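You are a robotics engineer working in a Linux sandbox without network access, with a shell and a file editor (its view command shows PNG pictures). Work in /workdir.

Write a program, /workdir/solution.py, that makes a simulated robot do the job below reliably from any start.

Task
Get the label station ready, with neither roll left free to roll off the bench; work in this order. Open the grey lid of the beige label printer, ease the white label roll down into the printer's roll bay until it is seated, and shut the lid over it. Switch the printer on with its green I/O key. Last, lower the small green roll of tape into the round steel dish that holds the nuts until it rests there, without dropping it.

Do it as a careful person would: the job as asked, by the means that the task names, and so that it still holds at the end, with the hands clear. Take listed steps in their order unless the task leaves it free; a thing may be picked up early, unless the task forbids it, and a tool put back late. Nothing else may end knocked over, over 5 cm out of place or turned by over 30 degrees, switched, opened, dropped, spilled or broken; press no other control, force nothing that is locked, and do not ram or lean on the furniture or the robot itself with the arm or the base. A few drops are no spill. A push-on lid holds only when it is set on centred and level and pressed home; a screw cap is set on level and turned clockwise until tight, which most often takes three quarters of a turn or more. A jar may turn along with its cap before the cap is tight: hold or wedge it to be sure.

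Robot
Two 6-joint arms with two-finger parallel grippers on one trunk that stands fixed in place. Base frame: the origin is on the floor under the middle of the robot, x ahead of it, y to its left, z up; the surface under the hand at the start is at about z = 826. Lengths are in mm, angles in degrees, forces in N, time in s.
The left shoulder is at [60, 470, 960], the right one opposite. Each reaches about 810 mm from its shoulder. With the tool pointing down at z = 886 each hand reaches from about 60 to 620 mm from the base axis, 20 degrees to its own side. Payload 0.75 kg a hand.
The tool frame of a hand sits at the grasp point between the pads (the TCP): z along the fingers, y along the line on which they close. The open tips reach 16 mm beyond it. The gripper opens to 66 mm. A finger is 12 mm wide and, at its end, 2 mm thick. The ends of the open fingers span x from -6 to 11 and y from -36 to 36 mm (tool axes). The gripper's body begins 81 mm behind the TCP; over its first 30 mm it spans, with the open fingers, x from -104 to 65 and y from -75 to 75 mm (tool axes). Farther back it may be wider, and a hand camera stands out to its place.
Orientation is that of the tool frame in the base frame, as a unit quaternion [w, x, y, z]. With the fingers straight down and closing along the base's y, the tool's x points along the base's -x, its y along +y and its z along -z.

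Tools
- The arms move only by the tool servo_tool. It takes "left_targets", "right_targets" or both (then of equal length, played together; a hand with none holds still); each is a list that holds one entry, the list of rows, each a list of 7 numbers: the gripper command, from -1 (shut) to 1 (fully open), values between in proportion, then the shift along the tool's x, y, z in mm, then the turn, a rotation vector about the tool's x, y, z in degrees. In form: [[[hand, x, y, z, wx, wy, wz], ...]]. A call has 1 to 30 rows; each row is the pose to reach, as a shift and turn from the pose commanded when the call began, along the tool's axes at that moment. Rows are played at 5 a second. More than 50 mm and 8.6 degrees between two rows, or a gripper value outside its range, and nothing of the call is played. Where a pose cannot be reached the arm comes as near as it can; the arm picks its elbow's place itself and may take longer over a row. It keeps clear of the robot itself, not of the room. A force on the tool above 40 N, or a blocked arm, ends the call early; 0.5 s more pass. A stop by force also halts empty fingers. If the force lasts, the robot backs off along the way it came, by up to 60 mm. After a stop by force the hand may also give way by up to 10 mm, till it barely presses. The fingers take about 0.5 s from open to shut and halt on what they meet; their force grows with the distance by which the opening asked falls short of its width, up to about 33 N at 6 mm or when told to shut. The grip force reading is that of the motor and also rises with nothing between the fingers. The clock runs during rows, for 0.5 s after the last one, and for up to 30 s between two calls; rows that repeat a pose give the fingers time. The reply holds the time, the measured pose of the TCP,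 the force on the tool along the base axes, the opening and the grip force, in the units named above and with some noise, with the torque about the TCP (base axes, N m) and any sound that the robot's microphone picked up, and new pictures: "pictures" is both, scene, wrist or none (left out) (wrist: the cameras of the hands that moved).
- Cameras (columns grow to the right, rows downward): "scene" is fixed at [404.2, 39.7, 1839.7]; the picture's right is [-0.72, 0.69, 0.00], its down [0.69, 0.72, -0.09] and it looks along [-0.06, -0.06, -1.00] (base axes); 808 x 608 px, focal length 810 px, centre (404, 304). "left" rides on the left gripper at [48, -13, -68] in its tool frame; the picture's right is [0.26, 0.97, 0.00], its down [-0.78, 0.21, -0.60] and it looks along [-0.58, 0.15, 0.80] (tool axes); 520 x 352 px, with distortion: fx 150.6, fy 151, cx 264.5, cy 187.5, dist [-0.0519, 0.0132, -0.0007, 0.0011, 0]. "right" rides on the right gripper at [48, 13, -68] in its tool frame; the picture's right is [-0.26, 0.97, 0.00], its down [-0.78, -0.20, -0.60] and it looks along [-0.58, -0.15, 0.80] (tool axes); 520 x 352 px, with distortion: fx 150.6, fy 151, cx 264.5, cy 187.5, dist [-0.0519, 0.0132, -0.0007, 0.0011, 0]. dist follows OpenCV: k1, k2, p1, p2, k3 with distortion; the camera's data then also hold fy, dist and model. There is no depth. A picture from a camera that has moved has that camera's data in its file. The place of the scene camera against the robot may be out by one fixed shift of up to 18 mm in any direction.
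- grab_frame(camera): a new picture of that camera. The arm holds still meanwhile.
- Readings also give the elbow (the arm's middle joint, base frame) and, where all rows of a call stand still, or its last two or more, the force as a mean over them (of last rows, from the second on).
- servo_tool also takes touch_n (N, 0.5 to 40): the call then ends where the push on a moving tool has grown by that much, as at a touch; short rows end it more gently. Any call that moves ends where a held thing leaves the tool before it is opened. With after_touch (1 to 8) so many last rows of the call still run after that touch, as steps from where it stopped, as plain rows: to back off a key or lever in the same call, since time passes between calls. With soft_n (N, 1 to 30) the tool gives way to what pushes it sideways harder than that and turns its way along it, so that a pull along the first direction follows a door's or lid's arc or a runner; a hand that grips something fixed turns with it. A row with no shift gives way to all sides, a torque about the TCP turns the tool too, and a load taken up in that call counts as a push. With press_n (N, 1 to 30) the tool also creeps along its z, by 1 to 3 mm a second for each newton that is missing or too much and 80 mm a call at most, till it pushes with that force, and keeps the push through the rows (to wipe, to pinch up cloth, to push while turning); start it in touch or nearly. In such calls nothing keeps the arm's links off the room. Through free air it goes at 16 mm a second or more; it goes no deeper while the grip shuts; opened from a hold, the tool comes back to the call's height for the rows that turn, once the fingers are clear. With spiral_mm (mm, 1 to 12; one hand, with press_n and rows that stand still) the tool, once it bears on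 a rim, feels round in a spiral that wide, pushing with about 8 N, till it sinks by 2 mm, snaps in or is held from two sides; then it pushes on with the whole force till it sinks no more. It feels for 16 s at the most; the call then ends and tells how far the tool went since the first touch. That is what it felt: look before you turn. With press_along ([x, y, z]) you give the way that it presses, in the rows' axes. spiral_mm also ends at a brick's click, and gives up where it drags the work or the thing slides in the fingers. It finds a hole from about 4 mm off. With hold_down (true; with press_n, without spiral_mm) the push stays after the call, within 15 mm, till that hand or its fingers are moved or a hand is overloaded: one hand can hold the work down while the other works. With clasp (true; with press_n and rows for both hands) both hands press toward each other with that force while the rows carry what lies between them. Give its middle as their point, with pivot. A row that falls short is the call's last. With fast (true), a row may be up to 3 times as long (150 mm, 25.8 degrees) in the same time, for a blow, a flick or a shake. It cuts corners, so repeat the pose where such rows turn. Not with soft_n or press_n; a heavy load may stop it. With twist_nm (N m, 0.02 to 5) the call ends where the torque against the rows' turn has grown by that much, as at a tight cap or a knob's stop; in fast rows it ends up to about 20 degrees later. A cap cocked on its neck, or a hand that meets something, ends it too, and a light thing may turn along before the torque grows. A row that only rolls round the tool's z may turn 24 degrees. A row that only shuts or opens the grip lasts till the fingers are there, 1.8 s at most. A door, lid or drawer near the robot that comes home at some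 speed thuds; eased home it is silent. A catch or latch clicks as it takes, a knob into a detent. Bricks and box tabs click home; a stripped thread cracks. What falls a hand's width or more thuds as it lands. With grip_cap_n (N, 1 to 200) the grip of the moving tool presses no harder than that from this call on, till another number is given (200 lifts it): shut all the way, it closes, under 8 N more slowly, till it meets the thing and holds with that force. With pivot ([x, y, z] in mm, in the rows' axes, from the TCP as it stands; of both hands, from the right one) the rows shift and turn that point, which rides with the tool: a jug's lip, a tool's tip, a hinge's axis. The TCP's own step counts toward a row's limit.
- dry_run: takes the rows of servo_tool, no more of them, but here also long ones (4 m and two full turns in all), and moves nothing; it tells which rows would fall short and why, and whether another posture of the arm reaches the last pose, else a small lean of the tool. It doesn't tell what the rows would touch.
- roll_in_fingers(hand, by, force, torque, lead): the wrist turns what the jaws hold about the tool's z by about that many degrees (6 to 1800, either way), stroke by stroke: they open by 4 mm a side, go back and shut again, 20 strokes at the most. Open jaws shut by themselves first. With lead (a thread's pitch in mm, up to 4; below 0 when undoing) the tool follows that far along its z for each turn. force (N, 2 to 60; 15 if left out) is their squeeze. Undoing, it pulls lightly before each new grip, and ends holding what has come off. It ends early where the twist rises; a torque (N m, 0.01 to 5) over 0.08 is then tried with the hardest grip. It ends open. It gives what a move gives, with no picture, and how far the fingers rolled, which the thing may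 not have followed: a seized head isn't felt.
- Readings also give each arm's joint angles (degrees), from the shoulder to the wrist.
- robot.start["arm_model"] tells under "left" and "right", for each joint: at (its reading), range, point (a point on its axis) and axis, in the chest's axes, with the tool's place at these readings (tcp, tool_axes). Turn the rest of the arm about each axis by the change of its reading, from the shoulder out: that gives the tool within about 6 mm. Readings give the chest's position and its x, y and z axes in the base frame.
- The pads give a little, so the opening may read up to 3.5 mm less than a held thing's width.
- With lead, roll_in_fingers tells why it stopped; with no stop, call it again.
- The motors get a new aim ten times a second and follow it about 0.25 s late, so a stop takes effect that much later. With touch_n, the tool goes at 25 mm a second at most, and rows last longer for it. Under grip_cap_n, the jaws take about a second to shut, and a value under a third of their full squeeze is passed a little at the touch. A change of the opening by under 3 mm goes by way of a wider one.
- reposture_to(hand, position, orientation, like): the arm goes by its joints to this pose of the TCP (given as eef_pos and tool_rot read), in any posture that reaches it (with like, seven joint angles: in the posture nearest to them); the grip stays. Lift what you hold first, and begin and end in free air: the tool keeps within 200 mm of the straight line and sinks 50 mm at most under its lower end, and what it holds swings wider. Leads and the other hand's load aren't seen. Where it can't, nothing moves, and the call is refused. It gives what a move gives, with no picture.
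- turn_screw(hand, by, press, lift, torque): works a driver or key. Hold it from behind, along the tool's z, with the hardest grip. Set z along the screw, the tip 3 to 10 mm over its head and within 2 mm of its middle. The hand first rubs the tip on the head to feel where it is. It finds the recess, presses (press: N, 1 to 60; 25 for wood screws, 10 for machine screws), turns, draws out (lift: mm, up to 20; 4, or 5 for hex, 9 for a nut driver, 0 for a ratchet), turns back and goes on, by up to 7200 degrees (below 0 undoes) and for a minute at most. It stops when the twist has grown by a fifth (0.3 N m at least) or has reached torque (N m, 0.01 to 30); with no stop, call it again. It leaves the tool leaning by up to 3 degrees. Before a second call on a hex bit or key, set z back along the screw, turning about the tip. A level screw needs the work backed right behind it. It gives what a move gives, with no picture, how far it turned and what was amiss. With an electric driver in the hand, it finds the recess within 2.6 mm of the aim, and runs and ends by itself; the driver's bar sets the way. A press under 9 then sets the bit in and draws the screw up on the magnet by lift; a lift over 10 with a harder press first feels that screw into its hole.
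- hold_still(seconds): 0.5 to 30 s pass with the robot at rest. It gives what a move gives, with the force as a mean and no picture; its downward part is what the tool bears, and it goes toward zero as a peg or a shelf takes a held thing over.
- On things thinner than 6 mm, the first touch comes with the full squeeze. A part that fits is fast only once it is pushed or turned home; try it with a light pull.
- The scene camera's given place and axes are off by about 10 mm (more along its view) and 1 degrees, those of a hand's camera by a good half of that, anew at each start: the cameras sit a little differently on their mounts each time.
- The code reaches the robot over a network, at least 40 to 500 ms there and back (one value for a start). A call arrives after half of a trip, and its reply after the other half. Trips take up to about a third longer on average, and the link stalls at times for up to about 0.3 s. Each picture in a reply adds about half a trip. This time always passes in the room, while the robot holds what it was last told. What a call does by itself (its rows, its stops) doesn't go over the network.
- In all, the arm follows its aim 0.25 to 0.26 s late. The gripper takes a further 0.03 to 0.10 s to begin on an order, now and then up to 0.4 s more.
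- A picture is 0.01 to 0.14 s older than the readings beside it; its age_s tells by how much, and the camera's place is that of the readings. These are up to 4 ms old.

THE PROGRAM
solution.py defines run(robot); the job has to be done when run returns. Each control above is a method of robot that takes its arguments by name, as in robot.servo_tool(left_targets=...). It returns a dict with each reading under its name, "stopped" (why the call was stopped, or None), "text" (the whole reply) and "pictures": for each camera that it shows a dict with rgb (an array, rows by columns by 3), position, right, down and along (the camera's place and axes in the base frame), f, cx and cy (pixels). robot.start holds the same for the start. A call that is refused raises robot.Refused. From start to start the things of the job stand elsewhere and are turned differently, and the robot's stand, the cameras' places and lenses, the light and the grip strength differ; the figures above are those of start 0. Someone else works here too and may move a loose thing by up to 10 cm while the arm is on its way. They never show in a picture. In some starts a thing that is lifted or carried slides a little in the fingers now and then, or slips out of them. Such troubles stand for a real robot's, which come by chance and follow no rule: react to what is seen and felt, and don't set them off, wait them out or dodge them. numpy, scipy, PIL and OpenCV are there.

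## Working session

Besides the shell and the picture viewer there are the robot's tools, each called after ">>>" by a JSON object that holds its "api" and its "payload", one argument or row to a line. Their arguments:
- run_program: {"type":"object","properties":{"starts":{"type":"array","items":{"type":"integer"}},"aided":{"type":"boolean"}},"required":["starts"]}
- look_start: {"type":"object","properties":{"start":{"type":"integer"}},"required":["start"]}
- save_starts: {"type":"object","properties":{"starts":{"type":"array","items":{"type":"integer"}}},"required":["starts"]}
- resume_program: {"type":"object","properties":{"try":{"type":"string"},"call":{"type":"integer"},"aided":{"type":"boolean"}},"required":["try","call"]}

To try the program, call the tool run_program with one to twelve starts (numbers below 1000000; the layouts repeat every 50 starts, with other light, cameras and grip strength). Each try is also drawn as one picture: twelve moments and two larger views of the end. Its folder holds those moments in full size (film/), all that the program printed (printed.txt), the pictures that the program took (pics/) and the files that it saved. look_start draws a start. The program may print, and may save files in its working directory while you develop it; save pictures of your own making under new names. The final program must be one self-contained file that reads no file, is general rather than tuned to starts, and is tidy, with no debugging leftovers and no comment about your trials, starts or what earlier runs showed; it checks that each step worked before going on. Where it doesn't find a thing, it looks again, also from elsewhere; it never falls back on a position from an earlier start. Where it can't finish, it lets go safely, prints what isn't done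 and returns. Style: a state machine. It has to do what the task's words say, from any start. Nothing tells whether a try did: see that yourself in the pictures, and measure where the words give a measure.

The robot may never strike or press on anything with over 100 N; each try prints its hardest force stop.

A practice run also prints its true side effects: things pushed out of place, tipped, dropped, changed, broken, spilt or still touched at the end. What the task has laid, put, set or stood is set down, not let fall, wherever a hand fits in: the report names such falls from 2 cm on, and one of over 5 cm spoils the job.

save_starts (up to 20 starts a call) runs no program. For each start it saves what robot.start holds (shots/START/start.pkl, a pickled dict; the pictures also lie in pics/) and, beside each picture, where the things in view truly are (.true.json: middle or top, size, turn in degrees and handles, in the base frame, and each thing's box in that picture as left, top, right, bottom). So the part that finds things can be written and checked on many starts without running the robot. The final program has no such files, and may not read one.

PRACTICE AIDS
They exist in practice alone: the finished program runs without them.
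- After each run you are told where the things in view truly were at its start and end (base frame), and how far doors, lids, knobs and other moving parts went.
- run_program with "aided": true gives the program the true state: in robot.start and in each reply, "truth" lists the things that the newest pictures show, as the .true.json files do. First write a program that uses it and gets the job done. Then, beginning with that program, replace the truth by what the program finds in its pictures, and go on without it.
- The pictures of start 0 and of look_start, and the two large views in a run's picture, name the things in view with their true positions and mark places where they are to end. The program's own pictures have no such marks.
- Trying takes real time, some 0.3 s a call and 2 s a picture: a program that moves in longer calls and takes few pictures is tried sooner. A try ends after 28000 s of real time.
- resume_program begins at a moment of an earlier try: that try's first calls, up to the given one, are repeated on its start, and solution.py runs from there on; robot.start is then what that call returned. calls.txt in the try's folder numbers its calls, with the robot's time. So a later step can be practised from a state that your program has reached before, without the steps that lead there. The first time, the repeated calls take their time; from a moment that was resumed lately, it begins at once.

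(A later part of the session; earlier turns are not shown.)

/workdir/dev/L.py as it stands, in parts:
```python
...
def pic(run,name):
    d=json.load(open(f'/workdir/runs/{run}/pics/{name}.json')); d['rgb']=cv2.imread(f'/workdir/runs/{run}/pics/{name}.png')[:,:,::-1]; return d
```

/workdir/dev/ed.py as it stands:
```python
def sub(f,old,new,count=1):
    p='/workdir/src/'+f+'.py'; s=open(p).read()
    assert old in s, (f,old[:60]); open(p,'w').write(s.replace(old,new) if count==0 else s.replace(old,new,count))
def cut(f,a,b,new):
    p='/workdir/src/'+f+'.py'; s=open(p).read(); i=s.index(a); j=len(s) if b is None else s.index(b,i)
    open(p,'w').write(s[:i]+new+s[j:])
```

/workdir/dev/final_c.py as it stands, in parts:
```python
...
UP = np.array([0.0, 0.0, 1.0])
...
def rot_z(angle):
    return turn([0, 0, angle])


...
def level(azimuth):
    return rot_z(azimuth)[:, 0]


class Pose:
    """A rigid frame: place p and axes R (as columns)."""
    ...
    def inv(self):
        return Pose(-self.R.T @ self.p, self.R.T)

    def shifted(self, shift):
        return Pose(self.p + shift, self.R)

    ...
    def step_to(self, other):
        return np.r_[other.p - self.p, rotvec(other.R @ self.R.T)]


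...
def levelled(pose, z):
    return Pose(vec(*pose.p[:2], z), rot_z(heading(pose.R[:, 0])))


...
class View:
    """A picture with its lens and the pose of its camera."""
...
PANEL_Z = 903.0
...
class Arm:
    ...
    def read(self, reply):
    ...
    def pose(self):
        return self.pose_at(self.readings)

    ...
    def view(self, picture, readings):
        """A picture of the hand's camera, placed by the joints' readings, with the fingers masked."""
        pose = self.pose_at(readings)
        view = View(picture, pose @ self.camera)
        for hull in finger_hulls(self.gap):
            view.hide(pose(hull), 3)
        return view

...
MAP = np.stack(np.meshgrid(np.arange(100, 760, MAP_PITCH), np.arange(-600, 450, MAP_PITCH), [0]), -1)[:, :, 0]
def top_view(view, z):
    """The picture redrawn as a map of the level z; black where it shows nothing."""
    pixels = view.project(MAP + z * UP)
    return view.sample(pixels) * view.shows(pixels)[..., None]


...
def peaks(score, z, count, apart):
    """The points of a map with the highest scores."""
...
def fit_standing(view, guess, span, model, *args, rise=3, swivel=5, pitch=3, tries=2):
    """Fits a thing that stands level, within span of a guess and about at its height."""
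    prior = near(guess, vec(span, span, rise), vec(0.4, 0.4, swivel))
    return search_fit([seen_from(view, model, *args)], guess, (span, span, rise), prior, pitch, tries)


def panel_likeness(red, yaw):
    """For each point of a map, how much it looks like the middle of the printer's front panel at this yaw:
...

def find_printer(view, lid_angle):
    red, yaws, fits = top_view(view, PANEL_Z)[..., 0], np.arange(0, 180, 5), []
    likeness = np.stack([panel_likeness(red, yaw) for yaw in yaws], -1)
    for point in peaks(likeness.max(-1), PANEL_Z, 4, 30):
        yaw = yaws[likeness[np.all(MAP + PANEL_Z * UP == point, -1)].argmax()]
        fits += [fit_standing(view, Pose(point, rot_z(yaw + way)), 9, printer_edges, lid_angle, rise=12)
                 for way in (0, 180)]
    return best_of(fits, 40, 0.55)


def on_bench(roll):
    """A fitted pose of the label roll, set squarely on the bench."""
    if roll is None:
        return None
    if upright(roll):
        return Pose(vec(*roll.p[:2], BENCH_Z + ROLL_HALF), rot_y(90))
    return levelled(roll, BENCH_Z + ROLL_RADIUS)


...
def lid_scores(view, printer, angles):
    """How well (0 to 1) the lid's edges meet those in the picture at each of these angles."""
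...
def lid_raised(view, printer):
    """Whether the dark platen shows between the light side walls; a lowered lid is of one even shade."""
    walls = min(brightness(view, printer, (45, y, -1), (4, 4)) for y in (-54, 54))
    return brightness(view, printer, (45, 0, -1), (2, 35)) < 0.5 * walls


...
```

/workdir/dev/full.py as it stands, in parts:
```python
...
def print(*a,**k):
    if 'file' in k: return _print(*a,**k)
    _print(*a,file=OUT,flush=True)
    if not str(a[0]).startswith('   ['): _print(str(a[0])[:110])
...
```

```bash
cd /workdir; python - <<'EOF'
import re,numpy as np
Z=[]
for l in open('dev/t76.txt'):
    if 'None' in l: print(l); continue
    h,t=l.split('|'); s,_,z0,f0=h.split(); c=[(float(a),float(b)) for a,b in re.findall(r'(-?\d+):([\d.]+)',t)]
    b=max(c,key=lambda x:x[1]); Z.append(float(z0))
    if b[1]>float(f0)+.04 or float(f0)<.8: print(l.strip())
print(np.mean(Z),np.std(Z),min(Z),max(Z),len(Z))
EOF
```

```text
037_start46 z0  11.7 0.71 |  -59:0.47  -36:0.57  -22:0.64   -5:0.65    7:0.79   36:0.98   39:0.98   41:0.97   44:0.97
113 z0   5.1 0.89 |  -55:0.56  -15:0.83   -2:0.97    3:0.89    5:0.89    7:0.89    9:0.97   11:0.95   52:0.64
116 z0  -6.9 0.76 |  -55:0.65  -38:0.61  -16:0.80   -9:0.77   -6:0.76   -2:0.76   20:0.55   37:0.57   56:0.42
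120 z0  10.6 0.77 |  -59:0.65  -43:0.65  -26:0.65  -10:0.70    7:0.77   13:0.77   19:0.76   29:0.76   56:0.56
122 z0  11.2 0.70 |  -59:0.39  -43:0.42  -27:0.50    5:0.72    9:0.70   14:0.70   30:0.67   41:0.78   52:0.75
136 z0  23.8 0.91 |  -65:0.60  -42:0.60  -22:0.66   -9:0.76   16:0.88   23:0.91   29:0.93   33:0.96   36:0.95
138 None

140 z0  10.2 0.77 |  -51:0.68  -36:0.71  -22:0.75   -6:0.77    3:0.78   15:0.76   22:0.83   32:0.81   46:0.75
157 z0  14.3 0.86 |  -59:0.56  -42:0.66  -26:0.68   -4:0.78   10:0.87   16:0.88   22:0.94   26:0.93   55:0.65
164 z0  26.2 0.84 |  -58:0.29  -42:0.33    2:0.63   21:0.83   23:0.86   26:0.85   28:0.85   30:0.98   33:0.95
167 None

171 z0  10.3 0.68 |  -58:0.46  -37:0.49  -26:0.56   -8:0.58    5:0.69   16:0.66   30:0.61   43:0.60   60:0.57
174 z0  11.2 0.90 |  -58:0.47  -21:0.66    7:0.89    9:0.89   10:0.90   12:0.90   13:0.99   41:0.64   55:0.61
176 z0   4.8 0.66 |  -54:0.42  -34:0.55  -20:0.60   -8:0.60    4:0.66    6:0.65    9:0.65   38:0.38   57:0.31
182 z0  30.9 0.84 |  -59:0.46  -41:0.51  -27:0.62   11:0.78   28:0.83   30:0.83   36:0.92   40:0.89   42:0.89
185 z0  17.0 0.79 |  -57:0.62  -38:0.67  -26:0.70   -8:0.71    9:0.80   18:0.79   25:0.78   33:0.77   56:0.69
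187 z0   7.4 0.60 |  -51:0.45  -40:0.47  -23:0.50   -7:0.49    1:0.53   17:0.55   23:0.54   32:0.52   46:0.46
188 z0  -1.5 0.75 |  -57:0.43  -35:0.45  -10:0.69   -6:0.75   -1:0.75    0:0.73   27:0.64   45:0.59   58:0.50
200 z0  -3.7 0.77 |  -58:0.47  -24:0.59  -13:0.72   -7:0.75   -3:0.77   24:0.98   25:0.97   27:0.97   28:0.96
208 z0  10.2 0.92 |  -47:0.56  -34:0.58    1:0.83    6:0.97    9:0.94   11:0.92   13:0.91   17:0.92   20:0.87
274 z0  12.5 0.65 |  -58:0.31  -37:0.39  -20:0.54   -6:0.60    5:0.59   14:0.65   17:0.65   30:0.54   55:0.40
11.811290322580646 9.490880254880839 -16.1 35.3 124
```

```bash
cd /workdir; cat > /tmp/e1.py <<'EOF'
exec(open('/workdir/dev/ed.py').read())
cut('45_find','def find_printer(view, lid_angle):','def on_bench(roll):','''def along_sight(view, pose, z):
    """The pose slid along the line of sight to the level z, and set level."""
    sight = pose.p - view.pose.p
    return levelled(pose.shifted(sight * (z - pose.p[2]) / sight[2]), z)


def printer_at_any_depth(view, guess, lid_angle):
    """Fits the printer from nearer and farther off: a camera's place is least sure along its view."""
    guesses = [along_sight(view, guess, guess.p[2] + rise) for rise in (0, 15, -15, 30, -30, 45, -45)]
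    return best_of([fit_standing(view, pose, 6, printer_edges, lid_angle, rise=12) for pose in guesses], 40, 0.55)


def find_printer(view, lid_angle):
    red, yaws, fits = top_view(view, PANEL_Z)[..., 0], np.arange(0, 180, 5), []
    likeness = np.stack([panel_likeness(red, yaw) for yaw in yaws], -1)
    for point in peaks(likeness.max(-1), PANEL_Z, 4, 30):
        yaw = yaws[likeness[np.all(MAP + PANEL_Z * UP == point, -1)].argmax()]
        fits += [fit_standing(view, Pose(point, rot_z(yaw + way)), 9, printer_edges, lid_angle, rise=12)
                 for way in (0, 180)]
    rough = best_of(fits, 40, 0.4)
    return rough and printer_at_any_depth(view, rough, lid_angle)


''')
EOF
python /tmp/e1.py
cat > dev/t77.py <<'EOF'
exec(open('dev/L.py').read())
import os,time
from multiprocessing import Pool
cv2.setNumThreads(1)
_b=best_of
def best_of(f,p,sh):
    info.append(f); return _b(f,p,sh)
def one(run):
    global info; info=[]
    names=sorted(n[:-4] for n in os.listdir(f'runs/{run}/pics') if n.endswith('scene.png'))[2:9]
    t=time.time(); P0=find_printer(View(pic(run,names[0])),0); t=time.time()-t
    if P0 is None: return run+' None'
    o=f'{run} {t:.1f}s z {P0.p[2]-903:5.1f} '+' '.join(f'{f.pose.p[2]-903:.0f}:{f.fitting/f.tried:.2f}' for f in info[-1])
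    TP=levelled(P0,903); corr=TP@P0.inv()
    for n in names[1:]:
        v=View(pic(run,n)); v.pose=corr@v.pose
        if lid_raised(v,TP):
            A=np.arange(12,105,2); sc=lid_scores(v,TP,A); lid=A[sc.argmax()]
            info=[]; Q=printer_at_any_depth(v,TP,lid); f=max(info[0],key=lambda f:f.fitting/f.tried)
            o+=f' | lid {lid} {sc.max():.2f} open dz {Q.p[2]-903:.1f} {f.fitting/f.tried:.2f} slid {np.round(TP.step_to(along_sight(v,Q,903))[[0,1,5]],1)}'; break
    return o
runs=sorted(d.split('/')[-1] for a in sys.argv[1:] for d in glob.glob(f'runs/{a}_start*'))
with Pool(2) as p: print('\n'.join(p.map(one,runs)))
EOF
time python dev/t77.py 028 031 036 037
```

```text
028_start20 4.9s z  14.4 14:0.91 15:0.91 14:0.91 15:0.91 14:0.91 15:0.90 13:0.91 | lid 92 0.60 open dz -3.9 0.93 slid [-0.3  0.2  0.4]
028_start21 4.3s z   3.5 4:0.95 5:0.95 3:0.96 6:0.95 3:0.96 6:0.95 2:0.95 | lid 92 0.68 open dz -5.8 0.97 slid [-0.7  0.3  0. ]
028_start22 5.2s z  17.6 18:0.94 18:0.93 17:0.93 19:0.93 16:0.93 20:0.93 15:0.92 | lid 90 0.68 open dz -6.4 0.90 slid [-0.3  0.1  0.3]
028_start23 5.2s z   4.2 4:0.98 5:0.98 3:0.98 7:0.98 1:0.98 8:0.98 -0:0.98 | lid 94 0.74 open dz -2.0 0.88 slid [-0.1 -0.1 -0.3]
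028_start24 5.6s z  30.3 30:0.99 31:0.99 30:0.99 31:0.99 29:0.99 32:0.99 29:0.99 | lid 92 0.63 open dz -8.4 0.91 slid [-0.4  0.3  0.3]
028_start25 7.1s z   3.3 3:0.85 4:0.82 2:0.85 7:0.74 1:0.85 43:0.46 -38:0.36 | lid 92 0.59 open dz 2.9 0.84 slid [-0.9 -0.   0.2]
028_start26 5.0s z   9.2 8:0.95 9:0.95 8:0.95 9:0.96 8:0.95 9:0.96 -23:0.82 | lid 92 0.62 open dz -0.2 0.88 slid [-1.2  0.1  0.3]
028_start27 4.9s z   0.2 13:0.91 17:0.91 10:0.91 21:0.90 5:0.92 24:0.91 0:0.93 | lid 92 0.71 open dz 14.1 0.88 slid [ 0.1 -0.   0.5]
028_start28 5.2s z   3.1 3:0.98 4:0.98 2:0.98 4:0.98 2:0.98 5:0.98 1:0.98 | lid 80 0.70 open dz -2.9 0.94 slid [-0.2  0.2  0.2]
028_start29 5.6s z  18.5 18:0.97 19:0.97 17:0.97 19:0.97 17:0.97 20:0.97 16:0.89 | lid 88 0.63 open dz -0.8 0.91 slid [-0.3  0.   0.3]
028_start30 6.0s z   0.8 -1:0.97 0:0.97 -1:0.97 1:0.97 -2:0.97 1:0.97 -3:0.97 | lid 90 0.68 open dz -2.8 0.85 slid [ 0.1 -0.2 -0.2]
028_start31 5.9s z  11.8 12:0.98 12:0.98 11:0.98 13:0.98 10:0.98 14:0.98 10:0.98 | lid 90 0.67 open dz -0.2 0.96 slid [-0.1  0.1  0.4]
031_start32 5.7s z   9.9 9:0.96 9:0.96 8:0.96 10:0.96 7:0.96 11:0.96 7:0.96 | lid 90 0.65 open dz -5.5 0.90 slid [-0.3  0.1  0.5]
031_start33 6.0s z   5.7 7:0.97 8:0.97 7:0.97 9:0.97 6:0.97 9:0.97 6:0.98 | lid 90 0.67 open dz 3.7 0.88 slid [-0.3  0.1  0.3]
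031_start34 6.9s z  27.8 24:0.85 25:0.85 22:0.85 26:0.86 20:0.86 28:0.86 19:0.85 | lid 90 0.69 open dz -7.7 0.92 slid [ 0.1 -0.2 -0. ]
031_start35 5.9s z   1.0 1:0.92 3:0.92 -0:0.92 4:0.92 -2:0.92 6:0.91 -5:0.92 | lid 92 0.63 open dz -9.0 0.86 slid [-0.4  0.2  0.4]
031_start36 5.6s z  10.2 11:0.96 12:0.95 11:0.97 13:0.95 10:0.97 13:0.95 9:0.97 | lid 92 0.66 open dz -3.9 0.99 slid [-0.7  0.1  0.2]
031_start37 4.7s z   5.4 4:0.91 4:0.91 3:0.90 5:0.91 2:0.90 5:0.91 2:0.90
031_start38 5.7s z   2.0 2:0.98 3:0.98 1:0.98 3:0.98 1:0.98 4:0.98 -0:0.98 | lid 92 0.66 open dz -3.1 0.99 slid [-0.4  0.1  0.2]
031_start39 6.4s z  17.2 17:0.91 18:0.91 17:0.91 18:0.90 16:0.91 18:0.90 16:0.91 | lid 92 0.73 open dz 2.2 0.90 slid [-0.2 -0.2 -0.2]
031_start40 6.2s z   6.1 7:0.98 7:0.98 6:0.98 8:0.98 6:0.98 8:0.98 6:0.98 | lid 90 0.70 open dz 2.8 0.92 slid [-0.5  0.2  0.3]
031_start41 5.6s z  16.0 16:0.97 17:0.97 15:0.97 18:0.97 14:0.97 19:0.97 13:0.97 | lid 104 0.78 open dz 2.4 0.99 slid [-0.2  0.3  0.1]
031_start42 5.3s z  12.3 12:0.86 14:0.86 10:0.85 16:0.86 7:0.85 18:0.86 1:0.85 | lid 90 0.71 open dz 6.2 0.89 slid [ 0. -0. -0.]
031_start43 6.1s z  25.2 25:0.98 25:0.98 24:0.98 26:0.98 24:0.98 26:0.98 23:0.98 | lid 98 0.68 open dz 1.3 0.89 slid [-0.2  0.1  0.2]
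036_start1003 4.1s z   6.6 7:0.98 7:0.98 6:0.98 8:0.98 5:0.98 10:0.98 4:0.98 | lid 90 0.72 open dz -2.5 0.99 slid [-0.3  0.1  0.2]
036_start1009 4.0s z   5.6 6:0.98 7:0.98 5:0.98 8:0.98 3:0.98 9:0.98 2:0.98 | lid 90 0.67 open dz 3.4 0.91 slid [-0.1  0.1  0.2]
036_start1014 3.8s z  28.0 22:0.96 24:0.96 19:0.96 26:0.95 15:0.94 28:0.97 10:0.88 | lid 90 0.71 open dz 3.1 0.98 slid [ 0.1  0.1 -0.2]
036_start1017 3.9s z  14.1 18:0.96 19:0.96 17:0.96 20:0.96 15:0.96 22:0.95 14:0.97 | lid 90 0.69 open dz 6.2 0.92 slid [-0.  -0.3 -0.3]
036_start1022 5.8s z  19.0 20:0.97 21:0.97 20:0.97 22:0.97 19:0.98 22:0.97 18:0.98 | lid 82 0.67 open dz 3.1 0.93 slid [-0.1  0.3  0.2]
036_start1024 4.3s z   5.3 5:0.99 6:0.99 4:0.99 7:0.99 -3:0.93 8:0.98 -6:0.96 | lid 92 0.69 open dz 4.3 0.98 slid [-0.4  0.4  0.2]
036_start1026 4.5s z   3.9 3:0.97 4:0.97 3:0.97 4:0.97 2:0.97 5:0.97 2:0.97 | lid 84 0.67 open dz -0.5 0.90 slid [-0.1  0.2  0.2]
036_start1028 3.8s z  27.7 30:0.85 31:0.85 30:0.85 32:0.86 29:0.86 32:0.85 28:0.87 | lid 78 0.68 open dz 1.8 0.97 slid [-0.1 -0.2 -0.4]
036_start1031 4.1s z  24.7 25:0.98 25:0.98 24:0.98 26:0.98 23:0.98 27:0.98 22:0.98 | lid 82 0.67 open dz -1.0 0.95 slid [-0.2  0.1  0.1]
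036_start1035 4.4s z  14.7 17:0.94 19:0.87 16:0.95 19:0.87 15:0.95 20:0.88 -31:0.63 | lid 92 0.64 open dz -1.9 0.89 slid [-0.8  0.3  0.2]
036_start1037 4.9s z  -0.3 -0:0.96 0:0.96 -1:0.96 1:0.96 -2:0.96 2:0.96 -3:0.96 | lid 90 0.68 open dz -2.1 0.87 slid [-0.1  0.1  0.4]
036_start1040 5.2s z   3.1 3:0.97 4:0.97 2:0.97 5:0.97 1:0.96 7:0.97 0:0.96 | lid 92 0.66 open dz -6.2 0.93 slid [-0.3  0.2  0.1]
037_start2001 5.4s z -13.3 -12:0.99 -11:0.99 -13:0.99 -9:0.99 -14:0.99 -8:0.98 -16:0.99 | lid 90 0.75 open dz -1.9 0.93 slid [-0.1  0.1  0.2]
037_start2007 4.4s z   6.6 5:0.84 6:0.84 4:0.84 7:0.85 3:0.85 8:0.84 2:0.85 | lid 92 0.68 open dz -15.7 0.96 slid [-0.4  0.2 -0.3]
037_start2029 4.8s z  10.6 12:0.92 12:0.92 11:0.92 13:0.92 11:0.94 14:0.92 -28:0.59 | lid 92 0.66 open dz -4.6 0.97 slid [-0.7  0.1  0.3]
037_start2033 5.0s z  10.1 10:0.92 11:0.92 10:0.92 11:0.92 10:0.92 11:0.92 -31:0.62 | lid 92 0.65 open dz -2.6 0.88 slid [-0.5  0.2  0.2]
037_start44 5.1s z   4.9 7:0.97 8:0.97 6:0.97 9:0.97 5:0.97 10:0.96 3:0.97 | lid 72 0.67 open dz 2.0 0.87 slid [-0.2 -0.   0.3]
037_start45 5.3s z  24.3 27:0.97 28:0.97 26:0.97 29:0.97 25:0.97 29:0.97 24:0.98 | lid 92 0.68 open dz -1.6 0.99 slid [-0.9  0.   0.2]
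037_start46 4.9s z  38.6 39:0.98 40:0.98 38:0.98 40:0.98 7:0.70 41:0.97 2:0.70 | lid 90 0.76 open dz 1.1 0.92 slid [ 0.1 -0.3 -0.2]
037_start47 4.8s z   7.1 7:0.99 8:0.99 6:0.99 9:0.99 5:0.99 11:0.99 4:0.99 | lid 90 0.73 open dz -2.0 1.00 slid [-0.2  0.   0.2]
037_start48 3.9s z  14.4 14:0.98 15:0.98 13:0.98 16:0.98 12:0.98 17:0.98 11:0.98 | lid 90 0.73 open dz -1.6 0.96 slid [-0.2  0.1  0.3]
037_start49 5.3s z  20.5 20:0.98 21:0.98 19:0.98 22:0.98 17:0.97 23:0.98 13:0.91 | lid 78 0.62 open dz -0.5 0.90 slid [-0.1  0.3  0.3]
real	3m10.048s
user	5m50.252s
sys	0m1.633s
```

```bash
cd /workdir; cat src/65_plans.py; sed -n 1,149p src/60_paths.py
```

```text
# ---------------------------------------------------------------- choosing how to do a step


def choose(plans, shapes, enough=12):
    """Takes the plan (cost, arm, path, details) with the best margin for its cost.
    Returns the joint angles to begin it with, and its details."""
    best = None
    for cost, arm, path, details in sorted(plans, key=lambda plan: plan[0]):
        if best and enough - cost <= best[0]:
            break
        margin, joints = arm.rate(path, shapes)
        if margin > 2 and (not best or min(margin, enough) - cost > best[0]):
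            best = min(margin, enough) - cost, joints, details
    if not best:
        raise Trouble("the hand cannot get there")
    return best[1:]


def plan_lid(world, arm, end):
    printer, start, plans = world.printer, world.lid_angle, []
    for style in product(range(-20, 35, 4), (0, 10, 20), (10, 20)):
        off_start, off_end = (round_tab(printer, angle, style, STAND_OFF) for angle in (start, end))
        cost = np.abs(style - vec(12, 0, 10)).sum() / 6
        plans.append((cost, arm, [off_start, *lid_arc(printer, start, end, style, 8), off_end], style))
    return choose(plans, world.shapes("lid", "printer"))


def ways_in(roll, steepest):
    """The ways to pinch a roll: its pose with x leading into the core, and the hand's dip against that."""
    if tilt_of(roll) > 15:
        spins = range(0, 360, 20) if upright(roll) else (0, -20, 20)
        return [(high_end_first(roll) @ Pose(R=turn([spin, 0, 0])), 0) for spin in spins]
    return [(way, dip) for way in (roll, roll @ END_FOR_END) for dip in range(20, steepest + 1, 5)]


def pinching(arm, way, dip):
    return into_core(arm, way, dip) + closing_on_wall(arm, way, dip)[::2]


def suits(world, arm, roll):
    """Whether this arm can pinch a roll in this pose with ease."""
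    return any(arm.rate(pinching(arm, *way), world.shapes("roll"))[0] > 13 for way in ways_in(roll, 30))


def steepness(dip):
    """What it costs to go into the core at this dip: the steeper, the less room the finger has there."""
    return max(dip - 20, 0) ** 2 / 80


def plan_pinch(world, arms, roll):
    """A pinch on the roll; by the left hand if that can be, since that one loads the printer."""
    plans = [(steepness(dip) + 6 * (arm.side > 0), arm, pinching(arm, way, dip), (arm, way, dip))
             for arm in arms for way, dip in ways_in(roll, 45)]
    return choose(plans, world.shapes("roll"))


def plan_shove(world, arms):
    """A push that brings the lying roll to where a hand can get at its core."""
    roll, plans = world.roll, []
    for quarter, distance in product(range(4), (25, 50, 75)):
        azimuth = heading(roll.R[:, 0]) + 90 * quarter
        goal = roll.shifted(distance * level(azimuth))
        outline = np.linspace(*Drum(goal @ LYING, ROLL_RADIUS, ROLL_HALF).corners().reshape(2, -1, 3), 5)
        room = min(shape.distance(outline).min() for shape in world.shapes("roll", "bench"))
        if room < 8 or world.printer.inv()(goal.p)[0] < BENCH_EDGE + 45:
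            continue
        aims = [pointing(azimuth, dip, twist) for dip in (55, 70) for twist in range(0, 360, 45)]
        aims += [pointing(twist, 90) for twist in range(0, 360, 20) if quarter % 2]
        with suppress(Trouble):
            cost = steepness(plan_pinch(world, arms, goal)[1][2]) + distance / 25
            plans += [(cost, arm, shoving(roll, axes, azimuth, distance), (arm, axes, azimuth, distance))
                      for arm, axes in product(arms, aims)]
    return choose(plans, world.shapes("roll"))


def plan_handover(world, arm, held, taker):
    """A way to lay the held roll down close by, in a pose that suits the other arm."""
    now = arm.pose @ held
    spots = lattice((140, 140, 0), 35) + vec(*now.p[:2], BENCH_Z + ROLL_RADIUS)
    inside = world.printer.inv()(spots)[:, 0] - BENCH_EDGE
    room = np.min([shape.distance(spots) for shape in world.shapes("roll", "bench")], 0)
    costs = np.linalg.norm(spots - now.p, axis=1) + 2 * np.maximum(100 - inside, 0) + 2 * np.maximum(90 - room, 0)
    free = (inside > 60) & (room > 68)
    choice = [(cost + 1.5 * abs(yaw - heading(now.R[:, 0])), yaw, *spot)
              for yaw in range(-60, 165, 15) for cost, spot in zip(costs[free], spots[free])]
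    for _, yaw, *spot in sorted(choice):
        roll = Pose(spot, rot_z(yaw))
        for dip in (20, 30) if suits(world, taker, roll) else ():
            margin, joints = arm.rate(laying_down(arm, held, roll, dip), world.shapes("roll"))
            if margin > 10:
                return joints, (roll, dip)
    raise Trouble("there is no room to lay the label roll down")


def plan_bay(world, arm, held):
    """The joint angles with which the held roll hangs over the bay."""
    deepest = into_bay(arm, held)
    path = [(deepest.shifted(75 * UP), PINCH_GAP)] + letting_down(arm, deepest)
    plan = 0, arm, [(world.printer @ pose, gap) for pose, gap in path], None
    return choose([plan], world.shapes("printer", "lid", "roll"))[0]


def plan_press(world, arm, point):
    plans = []
    for azimuth, dip, twist in product(range(-80, 1, 20), (55, 65, 75, 85), (-90, 0, 90)):
        axes = pointing(azimuth, dip, twist)
        plans.append((abs(dip - 75) / 10 + abs(twist) / 90, arm, onto_point(point, axes), axes))
    return choose(plans, world.shapes("printer", "roll"))


def plan_dish(world, arm, held):
    """The way to set the held tape level on the nuts."""
    plans = []
    for yaw in range(-180, 180, 15):
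        pose = Pose(world.dish(RESTING_TAPE), rot_z(yaw)) @ held.inv()
        turning = np.linalg.norm(rotvec(pose.R @ arm.pose.R.T))
        plans.append((turning / 15, arm, [(pose.shifted(rise * UP), TAPE_WIDE) for rise in (OVER_DISH, 0)], yaw))
    return choose(plans, world.shapes("dish", "tape"))


def plan_tape(world, arms):
    """A grip on the tape with which the hand also gets down into the dish."""
    plans, resting = [], Pose(world.dish(RESTING_TAPE))
    for arm, dip, hand in product(arms, range(85, 45, -5), (-1, 1)):
        grips = [pointing(arm.side * azimuth, dip) for azimuth in range(-30, 121, 15)]
        at_dish = max(arm.rate(onto_tape(resting, axes, hand)[2:], world.shapes("dish", "tape"))[0] for axes in grips)
        cost = (85 - dip) / 8 + max(12 - at_dish, 0) + 3 * (arm.side < 0)
        for axes in grips if at_dish > 3 else ():
            askew = abs(heading(axes[:, 2]) - 40 * arm.side)
            plans.append((cost + askew / 30, arm, onto_tape(world.tape, axes, hand), (arm, axes, hand)))
    return choose(plans, world.shapes("tape"))


# ---------------------------------------------------------------- paths of the hands


def camera_on(arm, target, axes, distance):
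    """The tool pose with these axes whose camera has a target at this distance, just over the fingers."""
    return tool_at(target - distance * axes @ unit(vec(-0.15, 0, 1)), axes, arm.camera.p)


def vantage_points(arm, target, shapes):
    """Joint angles from which the hand's camera sees a target, each as unlike the ones before as can be."""
    sides = product((10, 45, 80), (35, 55, 75), (-90, -30, 30, 90), (170, 210))
    poses = [camera_on(arm, target, pointing(arm.side * azimuth, dip, twist), distance)
             for azimuth, dip, twist, distance in sides]
    choice = [q for pose in poses for q in arm.postures(pose)
              if arm.margin([(pose, WIDE)], q, [BENCH]) > 12 and arm.clearance(q, WIDE, shapes) > 45]
    taken, unlike = [], [-np.abs(q - arm.joints).sum() for q in choice]
    while choice:
        taken.append(choice.pop(int(np.argmax(unlike))))
        yield taken[-1]
        unlike = [min(np.abs(q - other).clip(0, 100).sum() for other in taken) for q in choice]


TAB_POINTS = vec(24, 0, 32) + lattice((8, 30, 3), 1)
TAB_SLACK, STAND_OFF = 11.0, 1.3


def round_tab(printer, angle, style, off=0.0):
    """The left hand with a finger loosely on either side of the lid's tab, and its opening.

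    style tells by how much the hand swings out in the middle of the arc, and swings in and dips at its top;
    off (0 to 1 and more) draws it away from the tab."""
    lid, share, (bulge, veer, dip) = printer @ lid_pose(angle), max(angle, 0) / LID_STOP, style
    z = printer.R @ pointing(-50 - bulge * np.sin(np.pi * share) + veer * share, 18 + dip * share)[:, 2]
    y = unit(np.cross(z, lid.R[:, 0]))
    pose = tool_at(lid([24, 6, 32]), np.column_stack([np.cross(y, z), y, z]))
    x, across, depth = (pose.inv()(lid(TAB_POINTS)) - vec(TIP_X, 0, TIP_Z)).T * vec(1, 1, -1)[:, None]
    across = across[(depth > 0) & (x < 7 + 0.21 * depth)]
    shift = y * (across.min() + across.max()) / 2 - 25 * off * (z + lid.R[:, 0])
    return pose.shifted(shift), min(np.ptp(across) + TAB_SLACK + 0.2 * angle * min(off, 1), WIDE)


def lid_arc(printer, start, end, style, pitch=3):
    return [round_tab(printer, angle, style) for angle in np.linspace(start, end, int(abs(end - start) / pitch) + 2)]


CORE_DEPTH, PAD_HEIGHT = 18.0, 7.2


def lower_tip_at(arm, point, axes, gap):
    return tool_at(point, axes, vec(TIP_X - 1, arm.side * gap / 2, TIP_Z)), gap


def into_core(arm, roll, dip):
    """From a stand-off to where the lower finger is in a lying roll's core and the upper one over it."""
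    axes = roll.R @ pointing(0, dip, -90 * arm.side)
    slope = np.radians(dip) - TOE_IN
    ahead, drop = CORE_DEPTH * np.cos(slope), CORE_DEPTH * np.sin(slope)
    mouth = max(drop - 7, 0)
    stops = [(-55, 70), (-40, 46), (-20, 4 + 2 * mouth), (0, mouth), (ahead, mouth - drop - 0.5)]
    return [lower_tip_at(arm, roll([along - ROLL_HALF, 0, up]), axes, WIDE) for along, up in stops]


def closing_on_wall(arm, roll, dip, pull=1.0):
    """The fingers close on the roll's wall, and follow it as it tilts over its far edge into line with them.
    With a pull of 1 they draw it back meanwhile, so that it leans on nothing beyond it."""
    axes = roll.R @ pointing(0, dip, -90 * arm.side)
    edge, path = vec(ROLL_HALF, 0, -ROLL_RADIUS), []
    for tilt in np.linspace(0, dip, 5):
        slope = np.radians(dip - tilt) - TOE_IN
        tip = vec(CORE_DEPTH * np.cos(slope) - ROLL_HALF, 0, min(PAD_HEIGHT - CORE_DEPTH * np.sin(slope), 10))
        gap = (ROLL_RADIUS - tip[2]) / np.cos(np.radians(dip - tilt))
        drawn = edge - vec(pull * 2 * ROLL_RADIUS * np.sin(np.radians(tilt)), 0, 0)
        path.append(lower_tip_at(arm, roll(drawn + rot_y(tilt) @ (tip - edge)), axes, gap - (1 if tilt else -2)))
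    return path


def shoving(roll, axes, azimuth, distance):
    """From a stand-off, the shut fingers come down beside the roll, push it this way, and go up again."""
    stops = [(-22, 110), (-22, 70), (-22, 20), (-22, -18),
             (distance - 7, -18), (distance - 22, -18), (distance - 22, 70)]
    return [(tool_at(roll.p + (along - ROLL_HALF) * level(azimuth) + up * UP, axes), SHUT) for along, up in stops]


PINCH_GAP = 29.0
BAY_TILT, RIM_ROOM = 13.0, 1.0


def pinched_roll(arm):
    """Where a pinched roll should be in the tool frame: x along its axis, z towards the fingers."""
    tip = vec(TIP_X - 1, arm.side * PINCH_GAP / 2, TIP_Z)
    axes = pointing(0, 0, -90 * arm.side).T
    return Pose(tip + axes @ vec(ROLL_HALF - CORE_DEPTH, 0, -8.7), axes)


def laying_down(arm, held, roll, dip):
    """The way to lay a held roll in this pose, to let go of it and to draw back."""
    closing = closing_on_wall(arm, roll.shifted(-UP), dip, pull=0)
    path = [(closing[-1][0].shifted(30 * UP), PINCH_GAP)] + closing[::-1] + into_core(arm, roll, dip)[::-1]
    return [(pose @ pinched_roll(arm) @ held.inv(), gap) for pose, gap in path]


def on_rim(arm, pose, gap):
    """A pose in the printer's frame, moved up or down till its lower finger is just over the bay's side wall."""
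    depth = np.arange(0, 70, 0.5)
    back = pose(np.vstack([np.column_stack([x, arm.side * (gap / 2 + 3.2 + 0.38 * depth), TIP_Z - depth])
                           for x in (7.8 + 0.23 * depth, -1.5 - 0.35 * depth)]))
    return pose.shifted(UP * (RIM_ROOM - back[np.abs(back[:, 1] + 56 * arm.side) < 9, 2].min()))


def into_bay(arm, held):
    """In the printer's frame, the hand that holds the roll as deep in the bay as it can: crosswise, with
    its far end tilted down."""
    roll = Pose([BAY_X - 7, 3 * arm.side, 0], rot_z(90 * arm.side) @ rot_y(BAY_TILT))
    return on_rim(arm, roll @ held.inv(), PINCH_GAP)


def letting_down(arm, start):
    """In the printer's frame: the fingers open, and the lower one dips over the wall and draws out of the
    core, so that the roll slides down it."""
    tip = start(vec(TIP_X - 1, arm.side * PINCH_GAP / 2, TIP_Z))
    dipped = pointing(90 * arm.side, 30, -90 * arm.side)
    stages = [(start.R, 0, PINCH_GAP), (start.R, 0, PINCH_GAP + 5)]
    stages += [(turn(share * rotvec(dipped @ start.R.T)) @ start.R, 3 * share, PINCH_GAP + 5 + 22 * share)
               for share in (0.25, 0.5, 0.75, 1)]
    stages += [(pointing(90 * arm.side, dip, -90 * arm.side), drawn, WIDE)
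               for dip, drawn in ((38, 5), (46, 8), (54, 12), (60, 16), (60, 20), (58, 27))]
    poses = [lower_tip_at(arm, vec(tip[0], tip[1] - drawn * arm.side, 0), axes, gap) for axes, drawn, gap in stages]
    return [(on_rim(arm, pose, gap), gap) for pose, gap in poses]


def onto_point(point, axes):
    """Shut fingers over a point, close over it, and on it with their lowest corner."""
    corner = vec(TIP_X, 0, TIP_Z) - 3 * np.r_[unit(axes[2, :2]), 0]
    return [(tool_at(point + height * UP, axes, corner), SHUT) for height in (40, 8, 0)]


TAPE_GAP, TAPE_WIDE = 16.5, 34.0
OVER_DISH = 48.0


def onto_tape(tape, axes, hand):
    """From a stand-off, one finger goes into the tape's hole and one beside it, and they close on its wall.
    hand is 1 where the tape's middle is to lie towards the tool's +y, else -1."""
    outward, ahead = -hand * axes[:, 1], axes[:, 2] * vec(1, 1, 0)
    stops = [(21, 85, TAPE_WIDE), (21, 50, TAPE_WIDE), (21, TAPE_HALF + 12, TAPE_WIDE),
             (21, -3, TAPE_WIDE), (22.3, -3, TAPE_GAP + 3)]
    return [(tool_at(tape.p + radius * outward + height * UP + 6 * ahead, axes), gap) for radius, height, gap in stops]
```

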